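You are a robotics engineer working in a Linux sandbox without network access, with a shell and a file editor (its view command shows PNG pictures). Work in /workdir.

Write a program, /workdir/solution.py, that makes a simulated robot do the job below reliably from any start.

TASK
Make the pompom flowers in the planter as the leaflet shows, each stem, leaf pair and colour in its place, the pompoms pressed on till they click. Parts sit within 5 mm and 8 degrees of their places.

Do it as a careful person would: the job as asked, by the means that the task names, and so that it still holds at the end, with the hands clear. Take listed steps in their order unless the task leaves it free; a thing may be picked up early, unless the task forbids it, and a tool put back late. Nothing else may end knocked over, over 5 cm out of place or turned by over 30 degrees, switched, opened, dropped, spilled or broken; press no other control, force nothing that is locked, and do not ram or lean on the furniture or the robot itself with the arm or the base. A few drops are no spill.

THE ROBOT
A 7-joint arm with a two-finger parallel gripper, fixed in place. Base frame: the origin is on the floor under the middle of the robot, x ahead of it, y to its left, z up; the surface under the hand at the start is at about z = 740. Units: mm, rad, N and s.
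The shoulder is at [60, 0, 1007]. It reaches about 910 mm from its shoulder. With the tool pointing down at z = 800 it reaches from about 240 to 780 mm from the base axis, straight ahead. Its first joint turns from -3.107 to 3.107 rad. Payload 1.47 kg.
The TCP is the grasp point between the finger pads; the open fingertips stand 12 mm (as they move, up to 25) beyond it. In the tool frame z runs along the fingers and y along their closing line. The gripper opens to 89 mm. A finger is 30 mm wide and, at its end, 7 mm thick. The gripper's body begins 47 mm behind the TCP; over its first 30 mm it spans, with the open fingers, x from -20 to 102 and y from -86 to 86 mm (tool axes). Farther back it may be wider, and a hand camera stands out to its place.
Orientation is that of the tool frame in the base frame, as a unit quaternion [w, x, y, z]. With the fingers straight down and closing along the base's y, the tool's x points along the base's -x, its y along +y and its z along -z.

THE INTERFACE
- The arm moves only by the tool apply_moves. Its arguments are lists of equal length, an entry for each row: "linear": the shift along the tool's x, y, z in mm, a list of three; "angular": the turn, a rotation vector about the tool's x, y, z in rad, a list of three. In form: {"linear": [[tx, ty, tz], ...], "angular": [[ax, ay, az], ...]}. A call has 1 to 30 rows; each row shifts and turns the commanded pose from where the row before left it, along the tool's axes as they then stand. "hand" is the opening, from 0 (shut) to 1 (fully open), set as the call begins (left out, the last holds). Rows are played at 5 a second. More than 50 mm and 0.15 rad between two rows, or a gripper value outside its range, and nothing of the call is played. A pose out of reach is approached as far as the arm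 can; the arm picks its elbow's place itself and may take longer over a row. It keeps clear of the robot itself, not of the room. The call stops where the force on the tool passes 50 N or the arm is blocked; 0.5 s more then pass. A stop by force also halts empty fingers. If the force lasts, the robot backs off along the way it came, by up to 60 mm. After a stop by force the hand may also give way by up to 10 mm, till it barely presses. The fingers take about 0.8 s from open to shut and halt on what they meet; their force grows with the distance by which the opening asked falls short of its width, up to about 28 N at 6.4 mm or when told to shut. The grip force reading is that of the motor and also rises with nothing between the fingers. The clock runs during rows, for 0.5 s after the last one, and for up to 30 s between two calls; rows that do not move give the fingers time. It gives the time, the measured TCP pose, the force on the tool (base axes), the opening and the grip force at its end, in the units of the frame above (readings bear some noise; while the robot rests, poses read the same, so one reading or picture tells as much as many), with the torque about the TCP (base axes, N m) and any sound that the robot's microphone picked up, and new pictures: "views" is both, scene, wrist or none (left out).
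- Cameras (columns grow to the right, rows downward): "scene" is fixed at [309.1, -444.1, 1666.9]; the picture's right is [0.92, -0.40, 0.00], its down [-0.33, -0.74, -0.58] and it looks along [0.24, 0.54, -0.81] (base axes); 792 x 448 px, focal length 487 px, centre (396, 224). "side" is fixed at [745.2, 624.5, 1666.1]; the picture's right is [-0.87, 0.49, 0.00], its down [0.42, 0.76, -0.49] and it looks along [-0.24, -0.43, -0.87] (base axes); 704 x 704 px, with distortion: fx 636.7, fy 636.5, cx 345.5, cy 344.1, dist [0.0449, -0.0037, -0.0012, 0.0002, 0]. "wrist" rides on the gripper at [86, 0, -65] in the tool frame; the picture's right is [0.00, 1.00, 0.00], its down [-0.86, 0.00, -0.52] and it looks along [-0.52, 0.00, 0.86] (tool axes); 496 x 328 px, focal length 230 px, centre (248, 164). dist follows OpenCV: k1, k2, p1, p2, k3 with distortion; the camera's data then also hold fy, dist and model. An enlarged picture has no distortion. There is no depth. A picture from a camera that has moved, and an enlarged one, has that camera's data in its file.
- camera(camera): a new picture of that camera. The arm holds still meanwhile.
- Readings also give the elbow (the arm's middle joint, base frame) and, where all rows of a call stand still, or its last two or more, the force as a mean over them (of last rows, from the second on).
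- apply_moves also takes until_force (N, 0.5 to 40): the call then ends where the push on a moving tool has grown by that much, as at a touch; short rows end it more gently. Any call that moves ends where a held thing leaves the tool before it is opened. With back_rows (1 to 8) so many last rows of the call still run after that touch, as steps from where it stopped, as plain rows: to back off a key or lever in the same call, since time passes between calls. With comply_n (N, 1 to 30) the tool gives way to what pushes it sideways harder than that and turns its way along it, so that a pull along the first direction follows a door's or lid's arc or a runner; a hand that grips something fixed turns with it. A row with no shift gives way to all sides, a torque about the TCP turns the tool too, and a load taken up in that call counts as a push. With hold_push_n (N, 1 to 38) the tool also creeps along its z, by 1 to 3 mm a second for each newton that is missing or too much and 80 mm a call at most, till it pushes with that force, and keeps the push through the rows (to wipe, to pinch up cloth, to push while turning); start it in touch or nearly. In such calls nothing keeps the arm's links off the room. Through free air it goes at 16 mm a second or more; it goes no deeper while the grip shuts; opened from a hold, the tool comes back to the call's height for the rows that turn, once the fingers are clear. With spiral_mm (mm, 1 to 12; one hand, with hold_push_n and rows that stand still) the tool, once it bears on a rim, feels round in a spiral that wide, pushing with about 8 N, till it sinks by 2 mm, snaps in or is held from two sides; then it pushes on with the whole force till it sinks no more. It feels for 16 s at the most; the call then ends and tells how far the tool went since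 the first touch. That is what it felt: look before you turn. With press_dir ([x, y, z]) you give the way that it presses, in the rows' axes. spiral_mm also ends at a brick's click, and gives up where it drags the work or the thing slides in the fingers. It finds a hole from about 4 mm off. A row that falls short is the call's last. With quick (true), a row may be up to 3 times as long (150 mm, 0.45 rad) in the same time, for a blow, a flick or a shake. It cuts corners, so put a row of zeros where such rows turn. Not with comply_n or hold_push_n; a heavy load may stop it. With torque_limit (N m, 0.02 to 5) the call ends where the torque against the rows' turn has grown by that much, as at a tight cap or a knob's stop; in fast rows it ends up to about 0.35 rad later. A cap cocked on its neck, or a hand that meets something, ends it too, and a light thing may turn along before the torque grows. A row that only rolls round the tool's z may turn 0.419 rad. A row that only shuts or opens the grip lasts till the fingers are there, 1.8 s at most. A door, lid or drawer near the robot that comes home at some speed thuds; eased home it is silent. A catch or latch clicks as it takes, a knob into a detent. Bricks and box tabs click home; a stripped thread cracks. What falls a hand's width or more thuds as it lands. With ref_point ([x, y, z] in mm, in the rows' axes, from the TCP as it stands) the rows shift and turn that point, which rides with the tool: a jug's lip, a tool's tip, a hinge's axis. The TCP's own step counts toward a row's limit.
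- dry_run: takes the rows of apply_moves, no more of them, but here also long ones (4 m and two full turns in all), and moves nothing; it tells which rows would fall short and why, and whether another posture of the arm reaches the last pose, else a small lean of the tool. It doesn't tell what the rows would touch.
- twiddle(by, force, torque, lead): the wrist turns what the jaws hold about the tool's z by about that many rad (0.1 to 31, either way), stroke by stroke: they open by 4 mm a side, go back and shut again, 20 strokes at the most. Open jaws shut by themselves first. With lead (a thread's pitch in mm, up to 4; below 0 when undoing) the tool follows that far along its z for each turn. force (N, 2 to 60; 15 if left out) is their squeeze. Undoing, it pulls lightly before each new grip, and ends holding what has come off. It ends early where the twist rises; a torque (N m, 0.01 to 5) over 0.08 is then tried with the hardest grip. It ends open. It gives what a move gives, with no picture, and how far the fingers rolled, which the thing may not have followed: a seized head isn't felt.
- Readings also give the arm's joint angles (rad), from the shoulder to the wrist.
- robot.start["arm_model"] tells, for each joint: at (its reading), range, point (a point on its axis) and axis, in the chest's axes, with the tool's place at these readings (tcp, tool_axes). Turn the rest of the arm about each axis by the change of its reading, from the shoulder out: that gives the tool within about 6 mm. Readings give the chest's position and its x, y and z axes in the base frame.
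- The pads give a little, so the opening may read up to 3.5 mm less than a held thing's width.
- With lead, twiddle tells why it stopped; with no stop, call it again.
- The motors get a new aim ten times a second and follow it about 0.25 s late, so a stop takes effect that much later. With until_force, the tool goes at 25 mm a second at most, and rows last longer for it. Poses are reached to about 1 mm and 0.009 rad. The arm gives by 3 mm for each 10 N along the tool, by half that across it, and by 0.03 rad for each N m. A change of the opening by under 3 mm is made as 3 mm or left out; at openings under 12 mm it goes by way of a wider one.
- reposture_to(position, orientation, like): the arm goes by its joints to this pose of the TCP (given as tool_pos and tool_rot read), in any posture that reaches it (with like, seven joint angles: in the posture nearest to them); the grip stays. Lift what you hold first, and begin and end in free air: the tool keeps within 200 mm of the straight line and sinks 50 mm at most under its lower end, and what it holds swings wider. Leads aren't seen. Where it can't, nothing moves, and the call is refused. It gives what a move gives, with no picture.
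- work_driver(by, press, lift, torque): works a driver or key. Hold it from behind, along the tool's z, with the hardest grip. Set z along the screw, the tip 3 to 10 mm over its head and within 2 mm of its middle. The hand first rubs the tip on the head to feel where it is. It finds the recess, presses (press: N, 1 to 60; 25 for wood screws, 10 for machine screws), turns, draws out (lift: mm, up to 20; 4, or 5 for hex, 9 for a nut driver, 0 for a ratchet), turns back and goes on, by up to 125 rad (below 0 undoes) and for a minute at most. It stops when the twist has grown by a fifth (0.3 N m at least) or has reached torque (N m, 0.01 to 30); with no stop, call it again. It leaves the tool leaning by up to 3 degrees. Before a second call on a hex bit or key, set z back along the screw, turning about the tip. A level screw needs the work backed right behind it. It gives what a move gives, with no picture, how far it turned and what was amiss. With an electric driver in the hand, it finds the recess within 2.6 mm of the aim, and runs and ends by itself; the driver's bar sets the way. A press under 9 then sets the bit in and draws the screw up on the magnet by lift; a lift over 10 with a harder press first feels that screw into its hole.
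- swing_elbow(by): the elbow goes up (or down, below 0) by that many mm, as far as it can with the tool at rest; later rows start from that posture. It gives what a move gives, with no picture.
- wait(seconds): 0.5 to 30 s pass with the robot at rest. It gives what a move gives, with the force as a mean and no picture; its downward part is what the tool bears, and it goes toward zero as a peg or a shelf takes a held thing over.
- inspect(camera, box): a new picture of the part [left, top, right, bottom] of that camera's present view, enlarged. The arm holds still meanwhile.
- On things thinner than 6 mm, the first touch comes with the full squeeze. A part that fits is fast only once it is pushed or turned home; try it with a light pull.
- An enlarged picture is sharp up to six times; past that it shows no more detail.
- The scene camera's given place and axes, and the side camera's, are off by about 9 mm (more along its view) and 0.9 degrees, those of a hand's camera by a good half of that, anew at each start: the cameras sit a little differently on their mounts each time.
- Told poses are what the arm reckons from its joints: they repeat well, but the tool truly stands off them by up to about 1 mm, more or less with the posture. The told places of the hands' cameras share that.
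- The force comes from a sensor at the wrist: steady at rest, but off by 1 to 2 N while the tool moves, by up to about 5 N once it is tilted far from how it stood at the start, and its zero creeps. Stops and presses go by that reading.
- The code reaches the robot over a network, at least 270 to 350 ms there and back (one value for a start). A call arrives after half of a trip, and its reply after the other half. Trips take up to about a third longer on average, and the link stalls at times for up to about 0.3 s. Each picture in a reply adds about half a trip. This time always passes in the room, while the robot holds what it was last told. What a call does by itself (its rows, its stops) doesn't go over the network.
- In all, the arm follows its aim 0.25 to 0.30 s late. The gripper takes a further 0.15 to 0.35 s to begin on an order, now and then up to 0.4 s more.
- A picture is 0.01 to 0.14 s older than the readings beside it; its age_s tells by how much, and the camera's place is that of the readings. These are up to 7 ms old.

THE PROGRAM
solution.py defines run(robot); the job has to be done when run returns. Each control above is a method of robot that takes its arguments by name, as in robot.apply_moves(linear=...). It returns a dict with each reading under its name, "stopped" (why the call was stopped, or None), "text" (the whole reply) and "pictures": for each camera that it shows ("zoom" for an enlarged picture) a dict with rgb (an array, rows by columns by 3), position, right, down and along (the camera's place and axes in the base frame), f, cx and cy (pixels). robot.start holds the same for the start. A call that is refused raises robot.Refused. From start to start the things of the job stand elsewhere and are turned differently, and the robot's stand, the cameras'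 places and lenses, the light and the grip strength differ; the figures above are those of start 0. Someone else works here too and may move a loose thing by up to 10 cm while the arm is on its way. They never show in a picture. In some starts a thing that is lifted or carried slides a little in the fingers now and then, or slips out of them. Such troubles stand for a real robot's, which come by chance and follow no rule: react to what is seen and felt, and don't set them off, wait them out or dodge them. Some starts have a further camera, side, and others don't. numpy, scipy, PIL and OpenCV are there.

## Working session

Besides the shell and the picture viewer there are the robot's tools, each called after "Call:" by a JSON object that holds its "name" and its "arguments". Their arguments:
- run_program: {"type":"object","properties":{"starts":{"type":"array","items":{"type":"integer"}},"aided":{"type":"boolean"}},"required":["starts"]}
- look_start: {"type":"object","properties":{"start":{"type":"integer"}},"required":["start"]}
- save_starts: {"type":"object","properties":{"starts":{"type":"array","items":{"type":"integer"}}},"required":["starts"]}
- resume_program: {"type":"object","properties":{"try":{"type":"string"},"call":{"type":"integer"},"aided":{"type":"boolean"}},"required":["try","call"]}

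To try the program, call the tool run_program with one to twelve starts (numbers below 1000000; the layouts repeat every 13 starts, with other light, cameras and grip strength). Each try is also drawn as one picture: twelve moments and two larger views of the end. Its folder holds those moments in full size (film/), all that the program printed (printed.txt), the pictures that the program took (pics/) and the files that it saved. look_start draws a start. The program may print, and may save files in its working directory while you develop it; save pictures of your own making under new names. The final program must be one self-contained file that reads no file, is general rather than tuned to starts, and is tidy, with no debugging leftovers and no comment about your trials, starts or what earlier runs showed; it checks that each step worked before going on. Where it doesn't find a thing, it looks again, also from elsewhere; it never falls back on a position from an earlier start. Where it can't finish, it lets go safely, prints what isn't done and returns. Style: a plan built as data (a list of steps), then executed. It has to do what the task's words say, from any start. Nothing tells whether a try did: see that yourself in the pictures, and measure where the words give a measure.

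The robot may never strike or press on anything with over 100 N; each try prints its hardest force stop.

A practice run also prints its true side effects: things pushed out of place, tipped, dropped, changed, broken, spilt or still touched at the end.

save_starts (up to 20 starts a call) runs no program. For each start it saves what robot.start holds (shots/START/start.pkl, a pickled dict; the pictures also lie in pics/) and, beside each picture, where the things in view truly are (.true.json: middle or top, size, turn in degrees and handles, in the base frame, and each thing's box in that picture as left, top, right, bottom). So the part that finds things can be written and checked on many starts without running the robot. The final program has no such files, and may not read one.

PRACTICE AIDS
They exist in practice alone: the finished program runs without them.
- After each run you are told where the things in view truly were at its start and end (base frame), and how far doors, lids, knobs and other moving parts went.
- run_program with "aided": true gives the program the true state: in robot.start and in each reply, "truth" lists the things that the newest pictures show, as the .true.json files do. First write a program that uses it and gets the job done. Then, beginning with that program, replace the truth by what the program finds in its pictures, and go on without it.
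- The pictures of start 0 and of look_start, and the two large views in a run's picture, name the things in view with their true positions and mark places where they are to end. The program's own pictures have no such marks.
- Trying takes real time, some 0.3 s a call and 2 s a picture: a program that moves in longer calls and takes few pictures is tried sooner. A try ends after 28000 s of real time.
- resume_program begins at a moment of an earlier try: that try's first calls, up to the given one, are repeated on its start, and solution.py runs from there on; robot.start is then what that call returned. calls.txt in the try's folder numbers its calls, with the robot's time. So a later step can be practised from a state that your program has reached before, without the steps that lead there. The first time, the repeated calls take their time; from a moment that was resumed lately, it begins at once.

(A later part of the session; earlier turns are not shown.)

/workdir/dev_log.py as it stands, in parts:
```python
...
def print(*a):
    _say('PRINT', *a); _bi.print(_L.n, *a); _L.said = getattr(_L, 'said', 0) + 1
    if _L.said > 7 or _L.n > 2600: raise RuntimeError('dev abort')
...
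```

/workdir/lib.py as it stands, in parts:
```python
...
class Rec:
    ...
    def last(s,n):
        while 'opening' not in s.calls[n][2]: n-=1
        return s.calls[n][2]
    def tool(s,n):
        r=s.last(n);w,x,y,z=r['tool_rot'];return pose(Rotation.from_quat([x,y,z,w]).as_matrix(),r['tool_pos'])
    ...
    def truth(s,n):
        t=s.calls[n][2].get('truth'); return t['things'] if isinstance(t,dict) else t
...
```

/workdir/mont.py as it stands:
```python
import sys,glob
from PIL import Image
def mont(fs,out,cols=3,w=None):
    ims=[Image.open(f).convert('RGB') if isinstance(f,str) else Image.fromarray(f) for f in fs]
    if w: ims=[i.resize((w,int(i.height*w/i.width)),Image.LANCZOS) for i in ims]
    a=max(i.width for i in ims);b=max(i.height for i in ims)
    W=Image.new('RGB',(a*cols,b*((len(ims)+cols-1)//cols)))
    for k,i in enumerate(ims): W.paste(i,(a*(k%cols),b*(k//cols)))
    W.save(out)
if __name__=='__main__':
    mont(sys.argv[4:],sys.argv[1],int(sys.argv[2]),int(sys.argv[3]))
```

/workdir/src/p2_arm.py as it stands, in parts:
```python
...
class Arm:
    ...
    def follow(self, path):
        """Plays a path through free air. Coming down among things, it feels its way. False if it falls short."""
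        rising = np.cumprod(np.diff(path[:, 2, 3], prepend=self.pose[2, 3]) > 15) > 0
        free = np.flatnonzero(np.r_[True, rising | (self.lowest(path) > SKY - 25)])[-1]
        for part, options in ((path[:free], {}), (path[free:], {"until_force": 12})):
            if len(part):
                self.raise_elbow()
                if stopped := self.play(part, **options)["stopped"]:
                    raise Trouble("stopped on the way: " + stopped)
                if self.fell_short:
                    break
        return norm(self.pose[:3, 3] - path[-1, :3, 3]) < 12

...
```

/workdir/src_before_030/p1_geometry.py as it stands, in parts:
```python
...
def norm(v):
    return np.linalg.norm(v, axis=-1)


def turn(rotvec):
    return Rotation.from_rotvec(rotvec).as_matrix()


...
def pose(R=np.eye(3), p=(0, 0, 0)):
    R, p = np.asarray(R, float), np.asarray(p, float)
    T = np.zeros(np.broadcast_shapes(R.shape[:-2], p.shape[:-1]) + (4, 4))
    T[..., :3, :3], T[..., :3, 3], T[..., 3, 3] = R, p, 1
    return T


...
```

Call:
{"name": "run_program", "arguments": {"starts": [400,401,402,403,404,405,406,407,408,409,410,411], "aided": false}}

```text
start 400: the program ran to its end; ended at 2484 s after 936 calls; force stops 0; side effects: none; picture: runs/037_start400/film.png
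truly, at the start (base frame, mm): wooden planter middle [567.0, 20.0, 765.0], turned -145.0 degrees; medium stem middle [564.0, 222.0, 807.0], turned -82.0 degrees; leaf pair middle [635.0, 294.0, 756.0], turned 17.0 degrees; long stem middle [730.0, 246.0, 823.0], turned -82.0 degrees; leaf pair middle [622.0, 360.0, 756.0], turned -148.0 degrees; short stem middle [675.0, 238.0, 790.0], turned -82.0 degrees; long stem middle [508.0, 213.0, 823.0], turned -82.0 degrees; leaf pair middle [556.0, 279.0, 756.0], turned 143.0 degrees; medium stem middle [619.0, 230.0, 807.0], turned -82.0 degrees; leaf pair middle [746.0, 327.0, 756.0], turned -27.0 degrees; pompom head middle [687.0, -279.0, 766.0], turned 37.0 degrees; pompom head middle [541.0, -275.0, 766.0], turned 103.0 degrees; pompom head middle [462.0, -355.0, 766.0], turned 30.0 degrees; pompom head middle [560.0, -89.0, 761.0], turned -16.0 degrees; pompom head middle [589.0, -367.0, 766.0], turned -165.0 degrees; pompom board middle [604.0, -296.0, 750.0], turned -93.0 degrees
truly, at the end (base frame, mm): wooden planter middle [567.0, 20.0, 765.0], turned -145.0 degrees; medium stem middle [669.0, 91.0, 827.0], turned -98.0 degrees; leaf pair middle [618.0, 55.0, 847.0], turned 0.0 degrees; long stem middle [516.0, -15.0, 843.0], turned -103.0 degrees; leaf pair middle [465.0, -50.0, 834.0], turned 70.0 degrees; short stem middle [567.0, 20.0, 810.0], turned -109.0 degrees; long stem middle [618.0, 55.0, 843.0], turned -101.0 degrees; leaf pair middle [669.0, 91.0, 834.0], turned -109.0 degrees; medium stem middle [465.0, -50.0, 827.0], turned -99.0 degrees; leaf pair middle [516.0, -15.0, 847.0], turned 179.0 degrees; pompom head middle [669.0, 91.0, 895.0], turned 102.0 degrees; pompom head middle [618.0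, 55.0, 928.0], turned -172.0 degrees; pompom head middle [567.0, 20.0, 862.0], turned 74.0 degrees; pompom head middle [516.0, -15.0, 928.0], turned 49.0 degrees; pompom head middle [465.0, -50.0, 895.0], turned -65.0 degrees
leaf pair at hole 5: the leaf pair isn't where it was
All five flowers are built.

start 401: the program ran to its end; ended at 2341 s after 964 calls; force stops 0; side effects: none; picture: runs/037_start401/film.png
truly, at the start (base frame, mm): wooden planter middle [564.0, 19.0, 765.0], turned -174.0 degrees; medium stem middle [550.0, 307.0, 807.0], turned -90.0 degrees; leaf pair middle [563.0, 237.0, 749.0], turned -178.0 degrees; long stem middle [718.0, 307.0, 823.0], turned -90.0 degrees; leaf pair middle [764.0, 402.0, 750.0], turned 71.0 degrees; short stem middle [662.0, 307.0, 790.0], turned -90.0 degrees; long stem middle [494.0, 306.0, 823.0], turned -90.0 degrees; leaf pair middle [565.0, 492.0, 749.0], turned -154.0 degrees; medium stem middle [606.0, 307.0, 807.0], turned -90.0 degrees; leaf pair middle [474.0, 422.0, 756.0], turned 101.0 degrees; pompom head middle [405.0, -368.0, 760.0], turned -157.0 degrees; pompom head middle [694.0, -214.0, 766.0], turned -94.0 degrees; pompom head middle [518.0, -144.0, 766.0], turned 170.0 degrees; pompom head middle [619.0, -226.0, 766.0], turned 27.0 degrees; pompom head middle [699.0, -132.0, 766.0], turned 175.0 degrees; stem board middle [606.0, 367.0, 754.0], turned -90.0 degrees
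truly, at the end (base frame, mm): wooden planter middle [564.0, 19.0, 765.0], turned -174.0 degrees; medium stem middle [688.0, 33.0, 827.0], turned -106.0 degrees; leaf pair middle [688.0, 33.0, 834.0], turned -140.0 degrees; long stem middle [503.0, 12.0, 843.0], turned -107.0 degrees; leaf pair middle [441.0, 5.0, 834.0], turned -138.0 degrees; short stem middle [564.0, 19.0, 810.0], turned -117.0 degrees; long stem middle [626.0, 26.0, 843.0], turned -108.0 degrees; leaf pair middle [626.0, 26.0, 847.0], turned 151.0 degrees; medium stem middle [441.0, 5.0, 827.0], turned -127.0 degrees; leaf pair middle [503.0, 12.0, 847.0], turned -28.0 degrees; pompom head middle [688.0, 33.0, 895.0], turned 111.0 degrees; pompom head middle [626.0, 26.0, 928.0], turned -43.0 degrees; pompom head middle [564.0, 19.0, 862.0], turned 176.0 degrees; pompom head middle [503.0, 12.0, 928.0], turned 88.0 degrees; pompom head middle [441.0, 5.0, 895.0], turned -162.0 degrees
All five flowers are built.

start 402: the program ran to its end; ended at 2197 s after 860 calls; force stops 0; side effects: none; picture: runs/037_start402/film.png
truly, at the start (base frame, mm): wooden planter middle [582.0, 31.0, 765.0], turned 154.0 degrees; medium stem middle [549.0, 202.0, 807.0], turned -89.0 degrees; leaf pair middle [519.0, 272.0, 756.0], turned -107.0 degrees; long stem middle [717.0, 204.0, 823.0], turned -89.0 degrees; leaf pair middle [671.0, 333.0, 756.0], turned 103.0 degrees; short stem middle [661.0, 204.0, 790.0], turned -89.0 degrees; long stem middle [493.0, 202.0, 823.0], turned -89.0 degrees; leaf pair middle [678.0, 273.0, 756.0], turned 174.0 degrees; medium stem middle [605.0, 203.0, 807.0], turned -89.0 degrees; leaf pair middle [493.0, 366.0, 756.0], turned -172.0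 degrees; pompom head middle [626.0, -433.0, 766.0], turned 12.0 degrees; pompom head middle [492.0, -246.0, 766.0], turned 153.0 degrees; pompom head middle [686.0, -319.0, 766.0], turned -83.0 degrees; pompom head middle [749.0, -319.0, 766.0], turned -89.0 degrees; pompom head middle [561.0, -546.0, 761.0], turned -156.0 degrees; stem board middle [605.0, 263.0, 754.0], turned -89.0 degrees
truly, at the end (base frame, mm): wooden planter middle [582.0, 31.0, 765.0], turned 154.0 degrees; medium stem middle [470.0, 84.0, 827.0], turned -113.0 degrees; leaf pair middle [470.0, 84.0, 834.0], turned -169.0 degrees; long stem middle [637.0, 4.0, 843.0], turned -116.0 degrees; leaf pair middle [637.0, 4.0, 847.0], turned -60.0 degrees; short stem middle [581.0, 30.0, 810.0], turned -104.0 degrees; long stem middle [526.0, 57.0, 843.0], turned -113.0 degrees; leaf pair middle [526.0, 57.0, 847.0], turned 122.0 degrees; medium stem middle [693.0, -23.0, 827.0], turned -114.0 degrees; leaf pair middle [693.0, -23.0, 834.0], turned -170.0 degrees; pompom head middle [470.0, 84.0, 895.0], turned 11.0 degrees; pompom head middle [526.0, 57.0, 928.0], turned -167.0 degrees; pompom head middle [581.0, 30.0, 862.0], turned -34.0 degrees; pompom head middle [637.0, 4.0, 928.0], turned -55.0 degrees; pompom head middle [693.0, -23.0, 895.0], turned 179.0 degrees
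All five flowers are built.

start 403: the program ran to its end; ended at 2254 s after 889 calls; force stops 0; side effects: none; picture: runs/037_start403/film.png
truly, at the start (base frame, mm): wooden planter middle [526.0, 86.0, 765.0], turned 122.0 degrees; medium stem middle [562.0, 318.0, 807.0], turned -94.0 degrees; leaf pair middle [743.0, 449.0, 756.0], turned 7.0 degrees; long stem middle [729.0, 307.0, 823.0], turned -94.0 degrees; leaf pair middle [692.0, 345.0, 756.0], turned -2.0 degrees; short stem middle [673.0, 311.0, 790.0], turned -94.0 degrees; long stem middle [506.0, 322.0, 823.0], turned -94.0 degrees; leaf pair middle [665.0, 451.0, 756.0], turned -125.0 degrees; medium stem middle [618.0, 314.0, 807.0], turned -94.0 degrees; leaf pair middle [532.0, 476.0, 756.0], turned 65.0 degrees; pompom head middle [628.0, -302.0, 766.0], turned -179.0 degrees; pompom head middle [493.0, -206.0, 766.0], turned -6.0 degrees; pompom head middle [570.0, -257.0, 766.0], turned 18.0 degrees; pompom head middle [663.0, -204.0, 766.0], turned 95.0 degrees; pompom head middle [707.0, -302.0, 766.0], turned -151.0 degrees; stem board middle [622.0, 374.0, 754.0], turned -94.0 degrees
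truly, at the end (base frame, mm): wooden planter middle [526.0, 86.0, 765.0], turned 122.0 degrees; medium stem middle [459.0, 191.0, 827.0], turned -100.0 degrees; leaf pair middle [559.0, 34.0, 847.0], turned -94.0 degrees; long stem middle [559.0, 34.0, 843.0], turned -105.0 degrees; leaf pair middle [592.0, -18.0, 834.0], turned 156.0 degrees; short stem middle [526.0, 87.0, 810.0], turned -111.0 degrees; long stem middle [493.0, 139.0, 843.0], turned -114.0 degrees; leaf pair middle [492.0, 139.0, 848.0], turned 84.0 degrees; medium stem middle [592.0, -18.0, 827.0], turned -126.0 degrees; leaf pair middle [460.0, 191.0, 834.0], turned -22.0 degrees; pompom head middle [459.0, 191.0, 895.0], turned -96.0 degrees; pompom head middle [493.0, 139.0, 928.0], turned 46.0 degrees; pompom head middle [526.0, 87.0, 862.0], turned 40.0 degrees; pompom head middle [559.0, 34.0, 928.0], turned 112.0 degrees; pompom head middle [592.0, -18.0, 895.0], turned -59.0 degrees
All five flowers are built.

start 404: the program ran to its end; ended at 3034 s after 1217 calls; force stops 0; side effects: none; picture: runs/037_start404/film.png
truly, at the start (base frame, mm): wooden planter middle [573.0, -73.0, 765.0], turned 21.0 degrees; medium stem middle [566.0, 232.0, 807.0], turned -90.0 degrees; leaf pair middle [649.0, 302.0, 755.0], turned 166.0 degrees; long stem middle [734.0, 231.0, 823.0], turned -90.0 degrees; leaf pair middle [648.0, 160.0, 749.0], turned -176.0 degrees; short stem middle [678.0, 231.0, 790.0], turned -90.0 degrees; long stem middle [510.0, 232.0, 823.0], turned -90.0 degrees; leaf pair middle [584.0, 379.0, 756.0], turned 94.0 degrees; medium stem middle [622.0, 231.0, 807.0], turned -90.0 degrees; leaf pair middle [506.0, 300.0, 756.0], turned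 28.0 degrees; pompom head middle [571.0, -395.0, 766.0], turned -156.0 degrees; pompom head middle [706.0, -429.0, 766.0], turned 89.0 degrees; pompom head middle [673.0, -248.0, 766.0], turned -77.0 degrees; pompom head middle [615.0, -305.0, 766.0], turned -39.0 degrees; pompom head middle [467.0, -421.0, 766.0], turned -141.0 degrees; pompom board middle [594.0, -342.0, 750.0], turned -82.0 degrees
truly, at the end (base frame, mm): wooden planter middle [573.0, -73.0, 765.0], turned 21.0 degrees; medium stem middle [688.0, -28.0, 827.0], turned -115.0 degrees; leaf pair middle [515.0, -96.0, 847.0], turned 169.0 degrees; long stem middle [515.0, -96.0, 843.0], turned -112.0 degrees; leaf pair middle [457.0, -118.0, 834.0], turned 59.0 degrees; short stem middle [573.0, -73.0, 810.0], turned -114.0 degrees; long stem middle [631.0, -50.0, 843.0], turned -136.0 degrees; leaf pair middle [631.0, -50.0, 847.0], turned -12.0 degrees; medium stem middle [457.0, -118.0, 827.0], turned -132.0 degrees; leaf pair middle [689.0, -28.0, 834.0], turned 54.0 degrees; pompom head middle [688.0, -28.0, 895.0], turned -149.0 degrees; pompom head middle [631.0, -50.0, 928.0], turned 160.0 degrees; pompom head middle [573.0, -73.0, 862.0], turned -66.0 degrees; pompom head middle [515.0, -95.0, 928.0], turned -97.0 degrees; pompom head middle [457.0, -118.0, 895.0], turned -143.0 degrees
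leaf pair at hole 5: the leaf pair isn't where it was
leaf pair at hole 2: stopped on the way: stopped in row 17: the held thing left the tool; the commanded pose is now the measured one
blue pompom at hole 3: stopped on the way: stopped in row 17: the held thing left the tool; the commanded pose is now the measured one
All five flowers are built.

start 405: the program ran to its end; ended at 2026 s after 842 calls; force stops 0; side effects: none; picture: runs/037_start405/film.png
truly, at the start (base frame, mm): wooden planter middle [511.0, 6.0, 765.0], turned 128.0 degrees; medium stem middle [567.0, 252.0, 807.0], turned -90.0 degrees; leaf pair middle [555.0, 385.0, 756.0], turned -142.0 degrees; long stem middle [735.0, 252.0, 823.0], turned -90.0 degrees; leaf pair middle [739.0, 413.0, 756.0], turned 168.0 degrees; short stem middle [679.0, 252.0, 790.0], turned -90.0 degrees; long stem middle [511.0, 252.0, 823.0], turned -90.0 degrees; leaf pair middle [636.0, 351.0, 756.0], turned -126.0 degrees; medium stem middle [623.0, 252.0, 807.0], turned -90.0 degrees; leaf pair middle [466.0, 425.0, 750.0], turned 146.0 degrees; pompom head middle [623.0, -245.0, 766.0], turned 110.0 degrees; pompom head middle [657.0, -350.0, 767.0], turned 68.0 degrees; pompom head middle [723.0, -207.0, 766.0], turned 170.0 degrees; pompom head middle [531.0, -198.0, 766.0], turned -178.0 degrees; pompom head middle [521.0, -294.0, 766.0], turned -112.0 degrees; pompom board middle [623.0, -277.0, 750.0], turned -89.0 degrees
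truly, at the end (base frame, mm): wooden planter middle [511.0, 6.0, 765.0], turned 128.0 degrees; medium stem middle [436.0, 104.0, 827.0], turned -94.0 degrees; leaf pair middle [474.0, 55.0, 847.0], turned 94.0 degrees; long stem middle [549.0, -43.0, 843.0], turned -100.0 degrees; leaf pair middle [549.0, -43.0, 847.0], turned -88.0 degrees; short stem middle [511.0, 6.0, 810.0], turned -124.0 degrees; long stem middle [474.0, 55.0, 843.0], turned -120.0 degrees; leaf pair middle [587.0, -92.0, 834.0], turned -14.0 degrees; medium stem middle [587.0, -92.0, 827.0], turned -138.0 degrees; leaf pair middle [436.0, 104.0, 834.0], turned 164.0 degrees; pompom head middle [436.0, 104.0, 895.0], turned -162.0 degrees; pompom head middle [474.0, 55.0, 928.0], turned 38.0 degrees; pompom head middle [511.0, 6.0, 862.0], turned -177.0 degrees; pompom head middle [549.0, -43.0, 928.0], turned -111.0 degrees; pompom head middle [587.0, -92.0, 895.0], turned -135.0 degrees
leaf pair at hole 5: the leaf pair isn't where it was
All five flowers are built.

start 406: the program ran to its end; ended at 2086 s after 888 calls; force stops 0; side effects: none; picture: runs/037_start406/film.png
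truly, at the start (base frame, mm): wooden planter middle [568.0, 73.0, 765.0], turned -12.0 degrees; medium stem middle [550.0, 351.0, 807.0], turned -90.0 degrees; leaf pair middle [738.0, 425.0, 756.0], turned -155.0 degrees; long stem middle [718.0, 352.0, 823.0], turned -90.0 degrees; leaf pair middle [574.0, 509.0, 756.0], turned -101.0 degrees; short stem middle [662.0, 351.0, 790.0], turned -90.0 degrees; long stem middle [494.0, 351.0, 823.0], turned -90.0 degrees; leaf pair middle [601.0, 425.0, 756.0], turned 86.0 degrees; medium stem middle [606.0, 351.0, 807.0], turned -90.0 degrees; leaf pair middle [506.0, 496.0, 756.0], turned 91.0 degrees; pompom head middle [604.0, -79.0, 766.0], turned -136.0 degrees; pompom head middle [494.0, -158.0, 766.0], turned 93.0 degrees; pompom head middle [590.0, -208.0, 766.0], turned 106.0 degrees; pompom head middle [693.0, -106.0, 766.0], turned 180.0 degrees; pompom head middle [728.0, -230.0, 766.0], turned -101.0 degrees; pompom board middle [611.0, -169.0, 750.0], turned -92.0 degrees
truly, at the end (base frame, mm): wooden planter middle [568.0, 73.0, 765.0], turned -12.0 degrees; medium stem middle [447.0, 99.0, 827.0], turned -102.0 degrees; leaf pair middle [629.0, 60.0, 847.0], turned -48.0 degrees; long stem middle [629.0, 60.0, 843.0], turned -104.0 degrees; leaf pair middle [507.0, 86.0, 847.0], turned 132.0 degrees; short stem middle [568.0, 73.0, 810.0], turned -116.0 degrees; long stem middle [507.0, 86.0, 843.0], turned -105.0 degrees; leaf pair middle [447.0, 99.0, 834.0], turned 22.0 degrees; medium stem middle [689.0, 47.0, 827.0], turned -100.0 degrees; leaf pair middle [689.0, 47.0, 834.0], turned 23.0 degrees; pompom head middle [447.0, 99.0, 895.0], turned -153.0 degrees; pompom head middle [507.0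, 86.0, 928.0], turned 100.0 degrees; pompom head middle [568.0, 73.0, 862.0], turned 133.0 degrees; pompom head middle [628.0, 60.0, 928.0], turned 147.0 degrees; pompom head middle [689.0, 47.0, 895.0], turned -130.0 degrees
leaf pair at hole 2: the leaf pair isn't where it was
All five flowers are built.

start 407: the program ran to its end; ended at 2665 s after 1055 calls; force stops 0; side effects: none; picture: runs/037_start407/film.png
truly, at the start (base frame, mm): wooden planter middle [493.0, -163.0, 765.0], turned -176.0 degrees; medium stem middle [570.0, 104.0, 807.0], turned -70.0 degrees; leaf pair middle [469.0, 264.0, 749.0], turned 26.0 degrees; long stem middle [728.0, 160.0, 823.0], turned -70.0 degrees; leaf pair middle [716.0, 263.0, 756.0], turned -84.0 degrees; short stem middle [675.0, 142.0, 790.0], turned -70.0 degrees; long stem middle [517.0, 86.0, 823.0], turned -70.0 degrees; leaf pair middle [572.0, 38.0, 749.0], turned -163.0 degrees; medium stem middle [623.0, 123.0, 807.0], turned -70.0 degrees; leaf pair middle [633.0, 269.0, 756.0], turned 121.0 degrees; pompom head middle [611.0, -338.0, 766.0], turned -163.0 degrees; pompom head middle [502.0, -388.0, 766.0], turned -166.0 degrees; pompom head middle [604.0, -413.0, 766.0], turned 174.0 degrees; pompom head middle [491.0, -631.0, 761.0], turned 175.0 degrees; pompom head middle [692.0, -417.0, 766.0], turned 133.0 degrees; stem board middle [602.0, 179.0, 754.0], turned -70.0 degrees
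truly, at the end (base frame, mm): wooden planter middle [493.0, -163.0, 765.0], turned -176.0 degrees; medium stem middle [617.0, -154.0, 827.0], turned -86.0 degrees; leaf pair middle [432.0, -168.0, 847.0], turned -31.0 degrees; long stem middle [432.0, -168.0, 843.0], turned -109.0 degrees; leaf pair middle [370.0, -173.0, 834.0], turned -139.0 degrees; short stem middle [493.0, -164.0, 810.0], turned -86.0 degrees; long stem middle [555.0, -159.0, 843.0], turned -87.0 degrees; leaf pair middle [555.0, -159.0, 847.0], turned -31.0 degrees; medium stem middle [370.0, -173.0, 827.0], turned -105.0 degrees; leaf pair middle [617.0, -154.0, 834.0], turned 38.0 degrees; pompom head middle [617.0, -154.0, 895.0], turned -154.0 degrees; pompom head middle [555.0, -159.0, 928.0], turned -168.0 degrees; pompom head middle [493.0, -164.0, 862.0], turned 157.0 degrees; pompom head middle [432.0, -168.0, 928.0], turned 174.0 degrees; pompom head middle [370.0, -173.0, 895.0], turned 137.0 degrees
leaf pair at hole 5: the leaf pair isn't where it was
All five flowers are built.

start 408: the program ran to its end; ended at 2281 s after 907 calls; force stops 0; side effects: none; picture: runs/037_start408/film.png
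truly, at the start (base frame, mm): wooden planter middle [538.0, -8.0, 765.0], turned -167.0 degrees; medium stem middle [572.0, 314.0, 807.0], turned -89.0 degrees; leaf pair middle [621.0, 489.0, 751.0], turned 105.0 degrees; long stem middle [740.0, 317.0, 823.0], turned -89.0 degrees; leaf pair middle [610.0, 401.0, 756.0], turned 45.0 degrees; short stem middle [684.0, 316.0, 790.0], turned -89.0 degrees; long stem middle [516.0, 312.0, 823.0], turned -89.0 degrees; leaf pair middle [589.0, 240.0, 749.0], turned 18.0 degrees; medium stem middle [628.0, 315.0, 807.0], turned -89.0 degrees; leaf pair middle [523.0, 453.0, 756.0], turned -92.0 degrees; pompom head middle [618.0, -307.0, 766.0], turned -147.0 degrees; pompom head middle [543.0, -194.0, 766.0], turned 8.0 degrees; pompom head middle [749.0, -167.0, 766.0], turned -95.0 degrees; pompom head middle [626.0, -205.0, 766.0], turned -127.0 degrees; pompom head middle [734.0, -268.0, 766.0], turned 37.0 degrees
truly, at the end (base frame, mm): wooden planter middle [538.0, -8.0, 765.0], turned -167.0 degrees; medium stem middle [658.0, 20.0, 827.0], turned -120.0 degrees; leaf pair middle [477.0, -22.0, 847.0], turned 158.0 degrees; long stem middle [477.0, -23.0, 843.0], turned 102.0 degrees; leaf pair middle [417.0, -36.0, 834.0], turned -133.0 degrees; short stem middle [538.0, -8.0, 810.0], turned -103.0 degrees; long stem middle [598.0, 6.0, 843.0], turned -123.0 degrees; leaf pair middle [598.0, 6.0, 847.0], turned -21.0 degrees; medium stem middle [417.0, -37.0, 827.0], turned -123.0 degrees; leaf pair middle [658.0, 20.0, 834.0], turned -131.0 degrees; pompom head middle [658.0, 20.0, 895.0], turned -114.0 degrees; pompom head middle [598.0, 6.0, 928.0], turned 51.0 degrees; pompom head middle [538.0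, -8.0, 862.0], turned -47.0 degrees; pompom head middle [477.0, -23.0, 928.0], turned -84.0 degrees; pompom head middle [417.0, -37.0, 895.0], turned 43.0 degrees
All five flowers are built.

start 409: the program ran to its end; ended at 2155 s after 828 calls; force stops 0; side effects: none; picture: runs/037_start409/film.png
truly, at the start (base frame, mm): wooden planter middle [531.0, 50.0, 765.0], turned 54.0 degrees; medium stem middle [565.0, 291.0, 807.0], turned -86.0 degrees; leaf pair middle [580.0, 439.0, 756.0], turned 134.0 degrees; long stem middle [733.0, 303.0, 823.0], turned -86.0 degrees; leaf pair middle [493.0, 407.0, 756.0], turned 73.0 degrees; short stem middle [677.0, 299.0, 790.0], turned -86.0 degrees; long stem middle [510.0, 286.0, 823.0], turned -86.0 degrees; leaf pair middle [520.0, 321.0, 756.0], turned 7.0 degrees; medium stem middle [621.0, 295.0, 807.0], turned -86.0 degrees; leaf pair middle [736.0, 376.0, 756.0], turned 176.0 degrees; pompom head middle [592.0, -224.0, 766.0], turned -16.0 degrees; pompom head middle [708.0, -94.0, 761.0], turned 177.0 degrees; pompom head middle [656.0, -292.0, 766.0], turned -169.0 degrees; pompom head middle [731.0, -218.0, 766.0], turned -21.0 degrees; pompom head middle [513.0, -390.0, 761.0], turned 172.0 degrees; stem board middle [617.0, 355.0, 754.0], turned -86.0 degrees
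truly, at the end (base frame, mm): wooden planter middle [531.0, 50.0, 765.0], turned 54.0 degrees; medium stem middle [604.0, 150.0, 827.0], turned -100.0 degrees; leaf pair middle [568.0, 100.0, 848.0], turned -161.0 degrees; long stem middle [494.0, 0.0, 843.0], turned -104.0 degrees; leaf pair middle [457.0, -50.0, 834.0], turned -91.0 degrees; short stem middle [531.0, 50.0, 810.0], turned -96.0 degrees; long stem middle [568.0, 100.0, 843.0], turned -96.0 degrees; leaf pair middle [604.0, 150.0, 834.0], turned -89.0 degrees; medium stem middle [457.0, -50.0, 827.0], turned -116.0 degrees; leaf pair middle [494.0, 0.0, 847.0], turned 20.0 degrees; pompom head middle [604.0, 150.0, 895.0], turned 28.0 degrees; pompom head middle [568.0, 100.0, 928.0], turned 108.0 degrees; pompom head middle [531.0, 50.0, 862.0], turned -121.0 degrees; pompom head middle [494.0, 0.0, 928.0], turned -33.0 degrees; pompom head middle [457.0, -50.0, 895.0], turned -171.0 degrees
All five flowers are built.

start 410: the program ran to its end; ended at 4390 s after 2054 calls; force stops 0; side effects: none; picture: runs/037_start410/film.png
truly, at the start (base frame, mm): wooden planter middle [497.0, 33.0, 765.0], turned 173.0 degrees; medium stem middle [556.0, 306.0, 807.0], turned -80.0 degrees; leaf pair middle [543.0, 359.0, 756.0], turned -10.0 degrees; long stem middle [721.0, 337.0, 823.0], turned -80.0 degrees; leaf pair middle [612.0, 442.0, 756.0], turned -126.0 degrees; short stem middle [666.0, 327.0, 790.0], turned -80.0 degrees; long stem middle [501.0, 296.0, 823.0], turned -80.0 degrees; leaf pair middle [499.0, 451.0, 756.0], turned -89.0 degrees; medium stem middle [611.0, 317.0, 807.0], turned -80.0 degrees; leaf pair middle [673.0, 271.0, 750.0], turned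 35.0 degrees; pompom head middle [749.0, -201.0, 766.0], turned 98.0 degrees; pompom head middle [488.0, -299.0, 766.0], turned 143.0 degrees; pompom head middle [778.0, -55.0, 761.0], turned 108.0 degrees; pompom head middle [609.0, -246.0, 766.0], turned 148.0 degrees; pompom head middle [627.0, -449.0, 761.0], turned 145.0 degrees; pompom board middle [616.0, -240.0, 750.0], turned -90.0 degrees
truly, at the end (base frame, mm): wooden planter middle [497.0, 33.0, 765.0], turned 173.0 degrees; medium stem middle [374.0, 48.0, 827.0], turned -96.0 degrees; leaf pair middle [436.0, 40.0, 847.0], turned 138.0 degrees; long stem middle [559.0, 25.0, 843.0], turned -98.0 degrees; leaf pair middle [559.0, 25.0, 847.0], turned 138.0 degrees; short stem middle [497.0, 33.0, 810.0], turned -98.0 degrees; long stem middle [436.0, 40.0, 843.0], turned -30.0 degrees; leaf pair middle [374.0, 48.0, 834.0], turned -152.0 degrees; medium stem middle [620.0, 18.0, 827.0], turned -117.0 degrees; leaf pair middle [620.0, 18.0, 834.0], turned -151.0 degrees; pompom head middle [374.0, 48.0, 895.0], turned 51.0 degrees; pompom head middle [488.0, -299.0, 766.0], turned 143.0 degrees; pompom head middle [497.0, 33.0, 862.0], turned -148.0 degrees; pompom head middle [609.0, -246.0, 766.0], turned 148.0 degrees; pompom head middle [720.0, -562.0, 761.0], turned 142.0 degrees; pompom board middle [616.0, -240.0, 750.0], turned -90.0 degrees
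long stem at hole 2: stopped on the way: stopped in row 6: the held thing left the tool; the commanded pose is now the measured one
long stem at hole 2: stopped on the way: stopped in row 3: the held thing left the tool; the commanded pose is now the measured one
leaf pair at hole 1: stopped on the way: stopped in row 13: the held thing left the tool; the commanded pose is now the measured one
orange pompom at hole 5: stopped on the way: stopped in row 17: the held thing left the tool; the commanded pose is now the measured one
orange pompom at hole 5: the orange pompom can't be taken where it lies
orange pompom at hole 5: the orange pompom can't be taken where it lies
orange pompom at hole 5: the orange pompom can't be taken where it lies
orange pompom at hole 5: the orange pompom can't be taken where it lies
orange pompom at hole 5: the orange pompom can't be taken where it lies
orange pompom at hole 5: the orange pompom can't be taken where it lies
orange pompom at hole 5: the orange pompom can't be taken where it lies
Not done: orange pompom at hole 5, pink pompom at hole 2, red pompom at hole 4

start 411: the program ran to its end; ended at 3093 s after 1275 calls; force stops 0; side effects: none; picture: runs/037_start411/film.png
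truly, at the start (base frame, mm): wooden planter middle [552.0, 70.0, 765.0], turned -56.0 degrees; medium stem middle [548.0, 301.0, 807.0], turned -87.0 degrees; leaf pair middle [703.0, 463.0, 756.0], turned -123.0 degrees; long stem middle [716.0, 308.0, 823.0], turned -87.0 degrees; leaf pair middle [623.0, 435.0, 756.0], turned 15.0 degrees; short stem middle [660.0, 306.0, 790.0], turned -87.0 degrees; long stem middle [493.0, 298.0, 823.0], turned -87.0 degrees; leaf pair middle [582.0, 370.0, 756.0], turned 122.0 degrees; medium stem middle [604.0, 303.0, 807.0], turned -87.0 degrees; leaf pair middle [516.0, 433.0, 756.0], turned 94.0 degrees; pompom head middle [730.0, -73.0, 761.0], turned -166.0 degrees; pompom head middle [603.0, -271.0, 766.0], turned 142.0 degrees; pompom head middle [542.0, -106.0, 761.0], turned -135.0 degrees; pompom head middle [374.0, -349.0, 761.0], turned 157.0 degrees; pompom head middle [555.0, -463.0, 761.0], turned 112.0 degrees
truly, at the end (base frame, mm): wooden planter middle [552.0, 70.0, 765.0], turned -56.0 degrees; medium stem middle [483.0, 173.0, 827.0], turned -99.0 degrees; leaf pair middle [586.0, 18.0, 847.0], turned 89.0 degrees; long stem middle [586.0, 18.0, 843.0], turned -124.0 degrees; leaf pair middle [517.0, 121.0, 847.0], turned 89.0 degrees; short stem middle [552.0, 70.0, 810.0], turned -106.0 degrees; long stem middle [517.0, 121.0, 843.0], turned -103.0 degrees; leaf pair middle [483.0, 173.0, 834.0], turned -21.0 degrees; medium stem middle [621.0, -33.0, 827.0], turned -124.0 degrees; leaf pair middle [621.0, -34.0, 834.0], turned -22.0 degrees; pompom head middle [483.0, 173.0, 895.0], turned -131.0 degrees; pompom head middle [517.0, 121.0, 928.0], turned -174.0 degrees; pompom head middle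 [552.0, 70.0, 862.0], turned 54.0 degrees; pompom head middle [586.0, 18.0, 928.0], turned -141.0 degrees; pompom head middle [621.0, -33.0, 895.0], turned 86.0 degrees
orange pompom at hole 5: the orange pompom doesn't go on
orange pompom at hole 5: the orange pompom doesn't go on
All five flowers are built.
```

View /workdir/runs/037_start410/film.png

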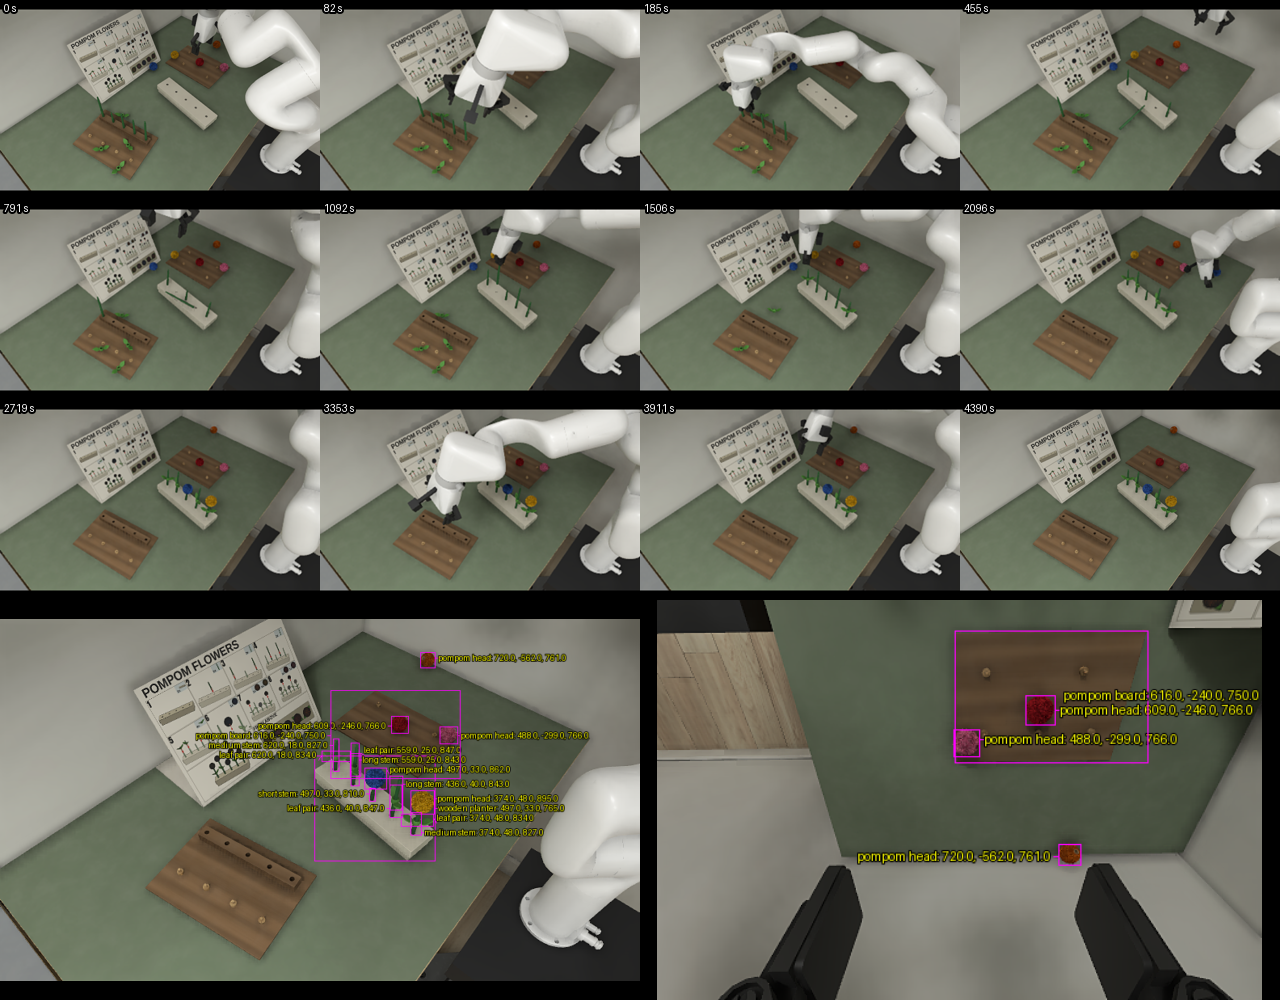

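```bash
cd /workdir && cmp solution.py final_candidate_4.py && echo same; python3 - <<'E'
import numpy as np
D={400:(-145,[0,70,-109,179]),401:(-174,[-140,-138,151,-28]),402:(154,[-169,-60,122,-170]),403:(122,[-94,156,84,-22]),404:(21,[169,59,-12,54]),405:(128,[94,-88,-14,164]),406:(-12,[-48,132,22,23]),407:(-176,[-31,-139,-31,38]),408:(-167,[158,-133,-21,-131]),409:(54,[-161,-91,-89,20]),411:(-56,[89,89,-21,-22])}
H={400:'LMML',401:'MMLL',402:'MLLM',403:'LMLM',404:'LMLM',405:'LLMM',406:'LLMM',407:'LMLM',408:'LMLM',409:'LMML',411:'LLMM'}
for s,(p,ys) in D.items(): print(s,[int((y-p-(35 if h=='M' else -35)+90)%180-90) for y,h in zip(ys,H[s])])
E
grep -h "pompom.*left the tool" runs/03[067]_*/printed.txt | cut -c1-70; grep -l "pompom.*left the tool" runs/0[23]*/printed.txt | while read f; do d=$(dirname $f); ls $d/rec.pkl 2>/dev/null; done
```

```text
same
400 [0, 0, 1, -1]
401 [-1, 1, 0, 1]
402 [2, 1, 3, 1]
403 [-1, -1, -3, 1]
404 [3, 3, 2, -2]
405 [1, -1, 3, 1]
406 [-1, -1, -1, 0]
407 [0, 2, 0, -1]
408 [0, -1, 1, 1]
409 [0, 0, 2, 1]
411 [0, 0, 0, -1]
orange pompom at hole 5: stopped on the way: stopped in row 20: the he
yellow pompom at hole 1: stopped on the way: stopped in row 4: the hel
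pink pompom at hole 2: stopped on the way: stopped in row 11: the held
blue pompom at hole 3: stopped on the way: stopped in row 7: the held 
orange pompom at hole 5: stopped on the way: stopped in row 3: the hel
blue pompom at hole 3: stopped on the way: stopped in row 21: the held
orange pompom at hole 5: stopped on the way: stopped in row 19: the he
orange pompom at hole 5: stopped on the way: stopped in row 19: the he
blue pompom at hole 3: stopped on the way: stopped in row 17: the held
orange pompom at hole 5: stopped on the way: stopped in row 17: the he
runs/022_start2/rec.pkl
runs/022_start9/rec.pkl
runs/023_start110/rec.pkl
runs/026_start131/rec.pkl
runs/026_start134/rec.pkl
runs/026_start137/rec.pkl
runs/026_start138/rec.pkl
runs/027_start151/rec.pkl
runs/029_start158/rec.pkl
runs/029_start168/rec.pkl
runs/033_start206/rec.pkl
```

```bash
cd /workdir && cat dev_log.py | head -50; cat > t83.py <<'E'
from lib import *
for run in "022_start2 022_start9 023_start110 026_start131 026_start134 026_start137 026_start138 027_start151 029_start158 029_start168 033_start206".split():
    R=Rec(run)
    for n,(name,kw,r) in enumerate(R.calls):
        if r.get('stopped') and 'left the tool' in r['stopped'] and 30<R.last(n-1)['opening']<45:
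            row=int(r['stopped'].split('row ')[1].split(':')[0]); T=R.tool(n-1); P=[T]
            for l,a in zip(kw['linear'],kw['angular']): P.append(P[-1]@pose(turn(a),l))
            P=np.array(P)[:,:3,3]
            before=next((R.truth(m) for m in range(n,0,-1) if R.truth(m)),None)
            seen={}
            for m in range(n+1,min(n+45,len(R.calls))):
                for t in (R.truth(m) or []):
                    if 'pompom head' in t['name']: seen[tuple(np.round(t['centre']).astype(int))]=1
            old=set()
            for m in range(max(1,n-400),n):
                for t in (R.truth(m) or []):
                    if 'pompom head' in t['name']: old.add(tuple(np.round(t['centre']).astype(int)))
            new=[tuple(map(int,c)) for c in seen if all(norm(np.subtract(c,o))>6 for o in old)]
            print(run,n,'row',row,'/',len(P)-1,'uf' if 'until_force' in kw else '','at',P[max(row-2,0)].round(),'step',(P[row-1]-P[max(row-2,0)]).round(),'ends',new if old else 'no truth')
E
python3 t83.py 2>&1 | cut -c1-200
```

```text
# ================= development logging (not part of the solution)
import pickle as _pk, time as _tm, traceback as _tb, functools as _ft, builtins as _bi
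np.set_printoptions(precision=1, suppress=True, linewidth=200)
class _L:
    out = None; n = 0; truth = []; t = 0; pics = 0; views = {}
def _say(*a):
    if _L.out: _bi.print('%4d %5.0f' % (_L.n, _L.t), *a, file=_L.out, flush=True)
def print(*a):
    _say('PRINT', *a); _bi.print(_L.n, *a); _L.said = getattr(_L, 'said', 0) + 1
    if _L.said > 7 or _L.n > 2600: raise RuntimeError('dev abort')
def _tr(r):
    t = r.get('truth')
    if t is None: return
    t = t['things'] if isinstance(t, dict) else t
    if t: _L.truth = t
class _Proxy:
    def __init__(self, robot, record=True):
        self._r = robot; self.start = robot.start; self.Refused = robot.Refused; _tr(robot.start)
        self._f = _L.rec = open('rec.pkl', 'wb') if record else None
        self._dump('start', {}, robot.start)
    def _dump(self, name, kw, r):
        if not self._f: return
        r = dict(r); r['pictures'] = {k: {**p, 'rgb': None} for k, p in (r.get('pictures') or {}).items()}
        _pk.dump((name, kw, r), self._f); self._f.flush()
    def __getattr__(self, name):
        def call(**kw):
            r = getattr(self._r, name)(**kw); _L.n += 1; _L.t = r.get('t', _L.t); _tr(r); self._dump(name, kw, r)
            _L.pics += bool(r.get('pictures'))
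            heard = [l for l in r['text'].splitlines() if l.startswith('heard')]
            if r.get('stopped') or heard:
                _say('   !', np.array(r['tool_pos']), 'F', r['wrist_force'], 'op', r['opening'], (r['stopped'] or '')[:110], *heard)
            return r
        return call
def _true(part, k=None):
    name = 'pompom head' if part.kind in POMPOMS else part.kind.name
    c = [t for t in _L.truth if t['name'] == name]
    if not c: return ''
    t = min(c, key=lambda t: norm(part.centre - t['centre']))
    s = ' err%s tilt %s' % (part.centre - t['centre'], t['tilt'])
    return s + (' dyaw %.1f' % (wrap(azimuth(part.pose[:3, 0]) - t['yaw'] * DEG, np.pi) / DEG) if part.kind is LEAF else '')
def _d(x):
    if isinstance(x, Thing): return '<%s %s tilt %.1f%s%s>' % (x.kind.name, x.centre, x.tilt / DEG, ' yaw %.0f' % (azimuth(x.pose[:3, 0]) / DEG) if x.kind not in POMPOMS + STEMS else '', _true(x))
    if isinstance(x, Grip): return '<grip w%.0f o%.0f cost %.1f at %s axis %s>' % (x.width, x.opening, x.cost, x.hold[:3, 3], np.round(x.hold[:3, 2] * 100))
    if isinstance(x, Kind): return x.name
    if isinstance(x, View): return 'V%d' % getattr(x, 'n', 0)
    if isinstance(x, Fit): return '<fit %.2f>' % x.share
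    if isinstance(x, (list, tuple)): return '[' + ' '.join(_d(y) for y in x[:16]) + ']'
    if isinstance(x, np.ndarray): return str(x[:3, 3]) if x.shape == (4, 4) else str(x) if x.size < 5 else 'array%s' % (x.shape,)
022_start2 928 row 5 / 8 uf at [ 330. -381.  876.] step [ -0.  -0. -30.] ends []
022_start9 758 row 12 / 22  at [ 674. -316.  953.] step [-21.   8.  -5.] ends [(575, -256, 761)]
023_start110 753 row 5 / 20 uf at [ 659. -190.  847.] step [-20. -30.  -0.] ends [(522, -268, 767), (502, -262, 767)]
026_start131 1367 row 8 / 15  at [ 719. -266.  922.] step [-5. 33. 12.] ends [(655, -245, 767)]
026_start134 1418 row 5 / 8 uf at [ 345. -355.  817.] step [0. 0. 0.] ends [(376, -373, 761)]
026_start137 1033 row 1 / 6 uf at [ 340. -401.  816.] step [0. 0. 0.] ends [(331, -410, 761)]
026_start138 2012 row 11 / 11 uf at [332. 391. 808.] step [0. 0. 5.] ends [(375, 419, 761)]
026_start138 2484 row 7 / 28  at [329. 419. 950.] step [ 0. -0. 27.] ends []
027_start151 972 row 10 / 22 uf at [284. 384. 809.] step [ 2. -1. -0.] ends [(362, 223, 761)]
029_start158 1159 row 9 / 24 uf at [ 523. -373.  824.] step [-18.  -2.   0.] ends [(484, -370, 767)]
029_start168 603 row 12 / 15 uf at [ 332. -399.  848.] step [ -0.   0. -20.] ends [(211, -536, 761)]
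033_start206 644 row 11 / 17 uf at [ 360. -327.  848.] step [ -9. -24.   0.] ends [(278, -395, 761)]
033_start206 713 row 9 / 16 uf at [ 323. -403.  845.] step [ 2. -1.  0.] ends [(323, -385, 761)]
```

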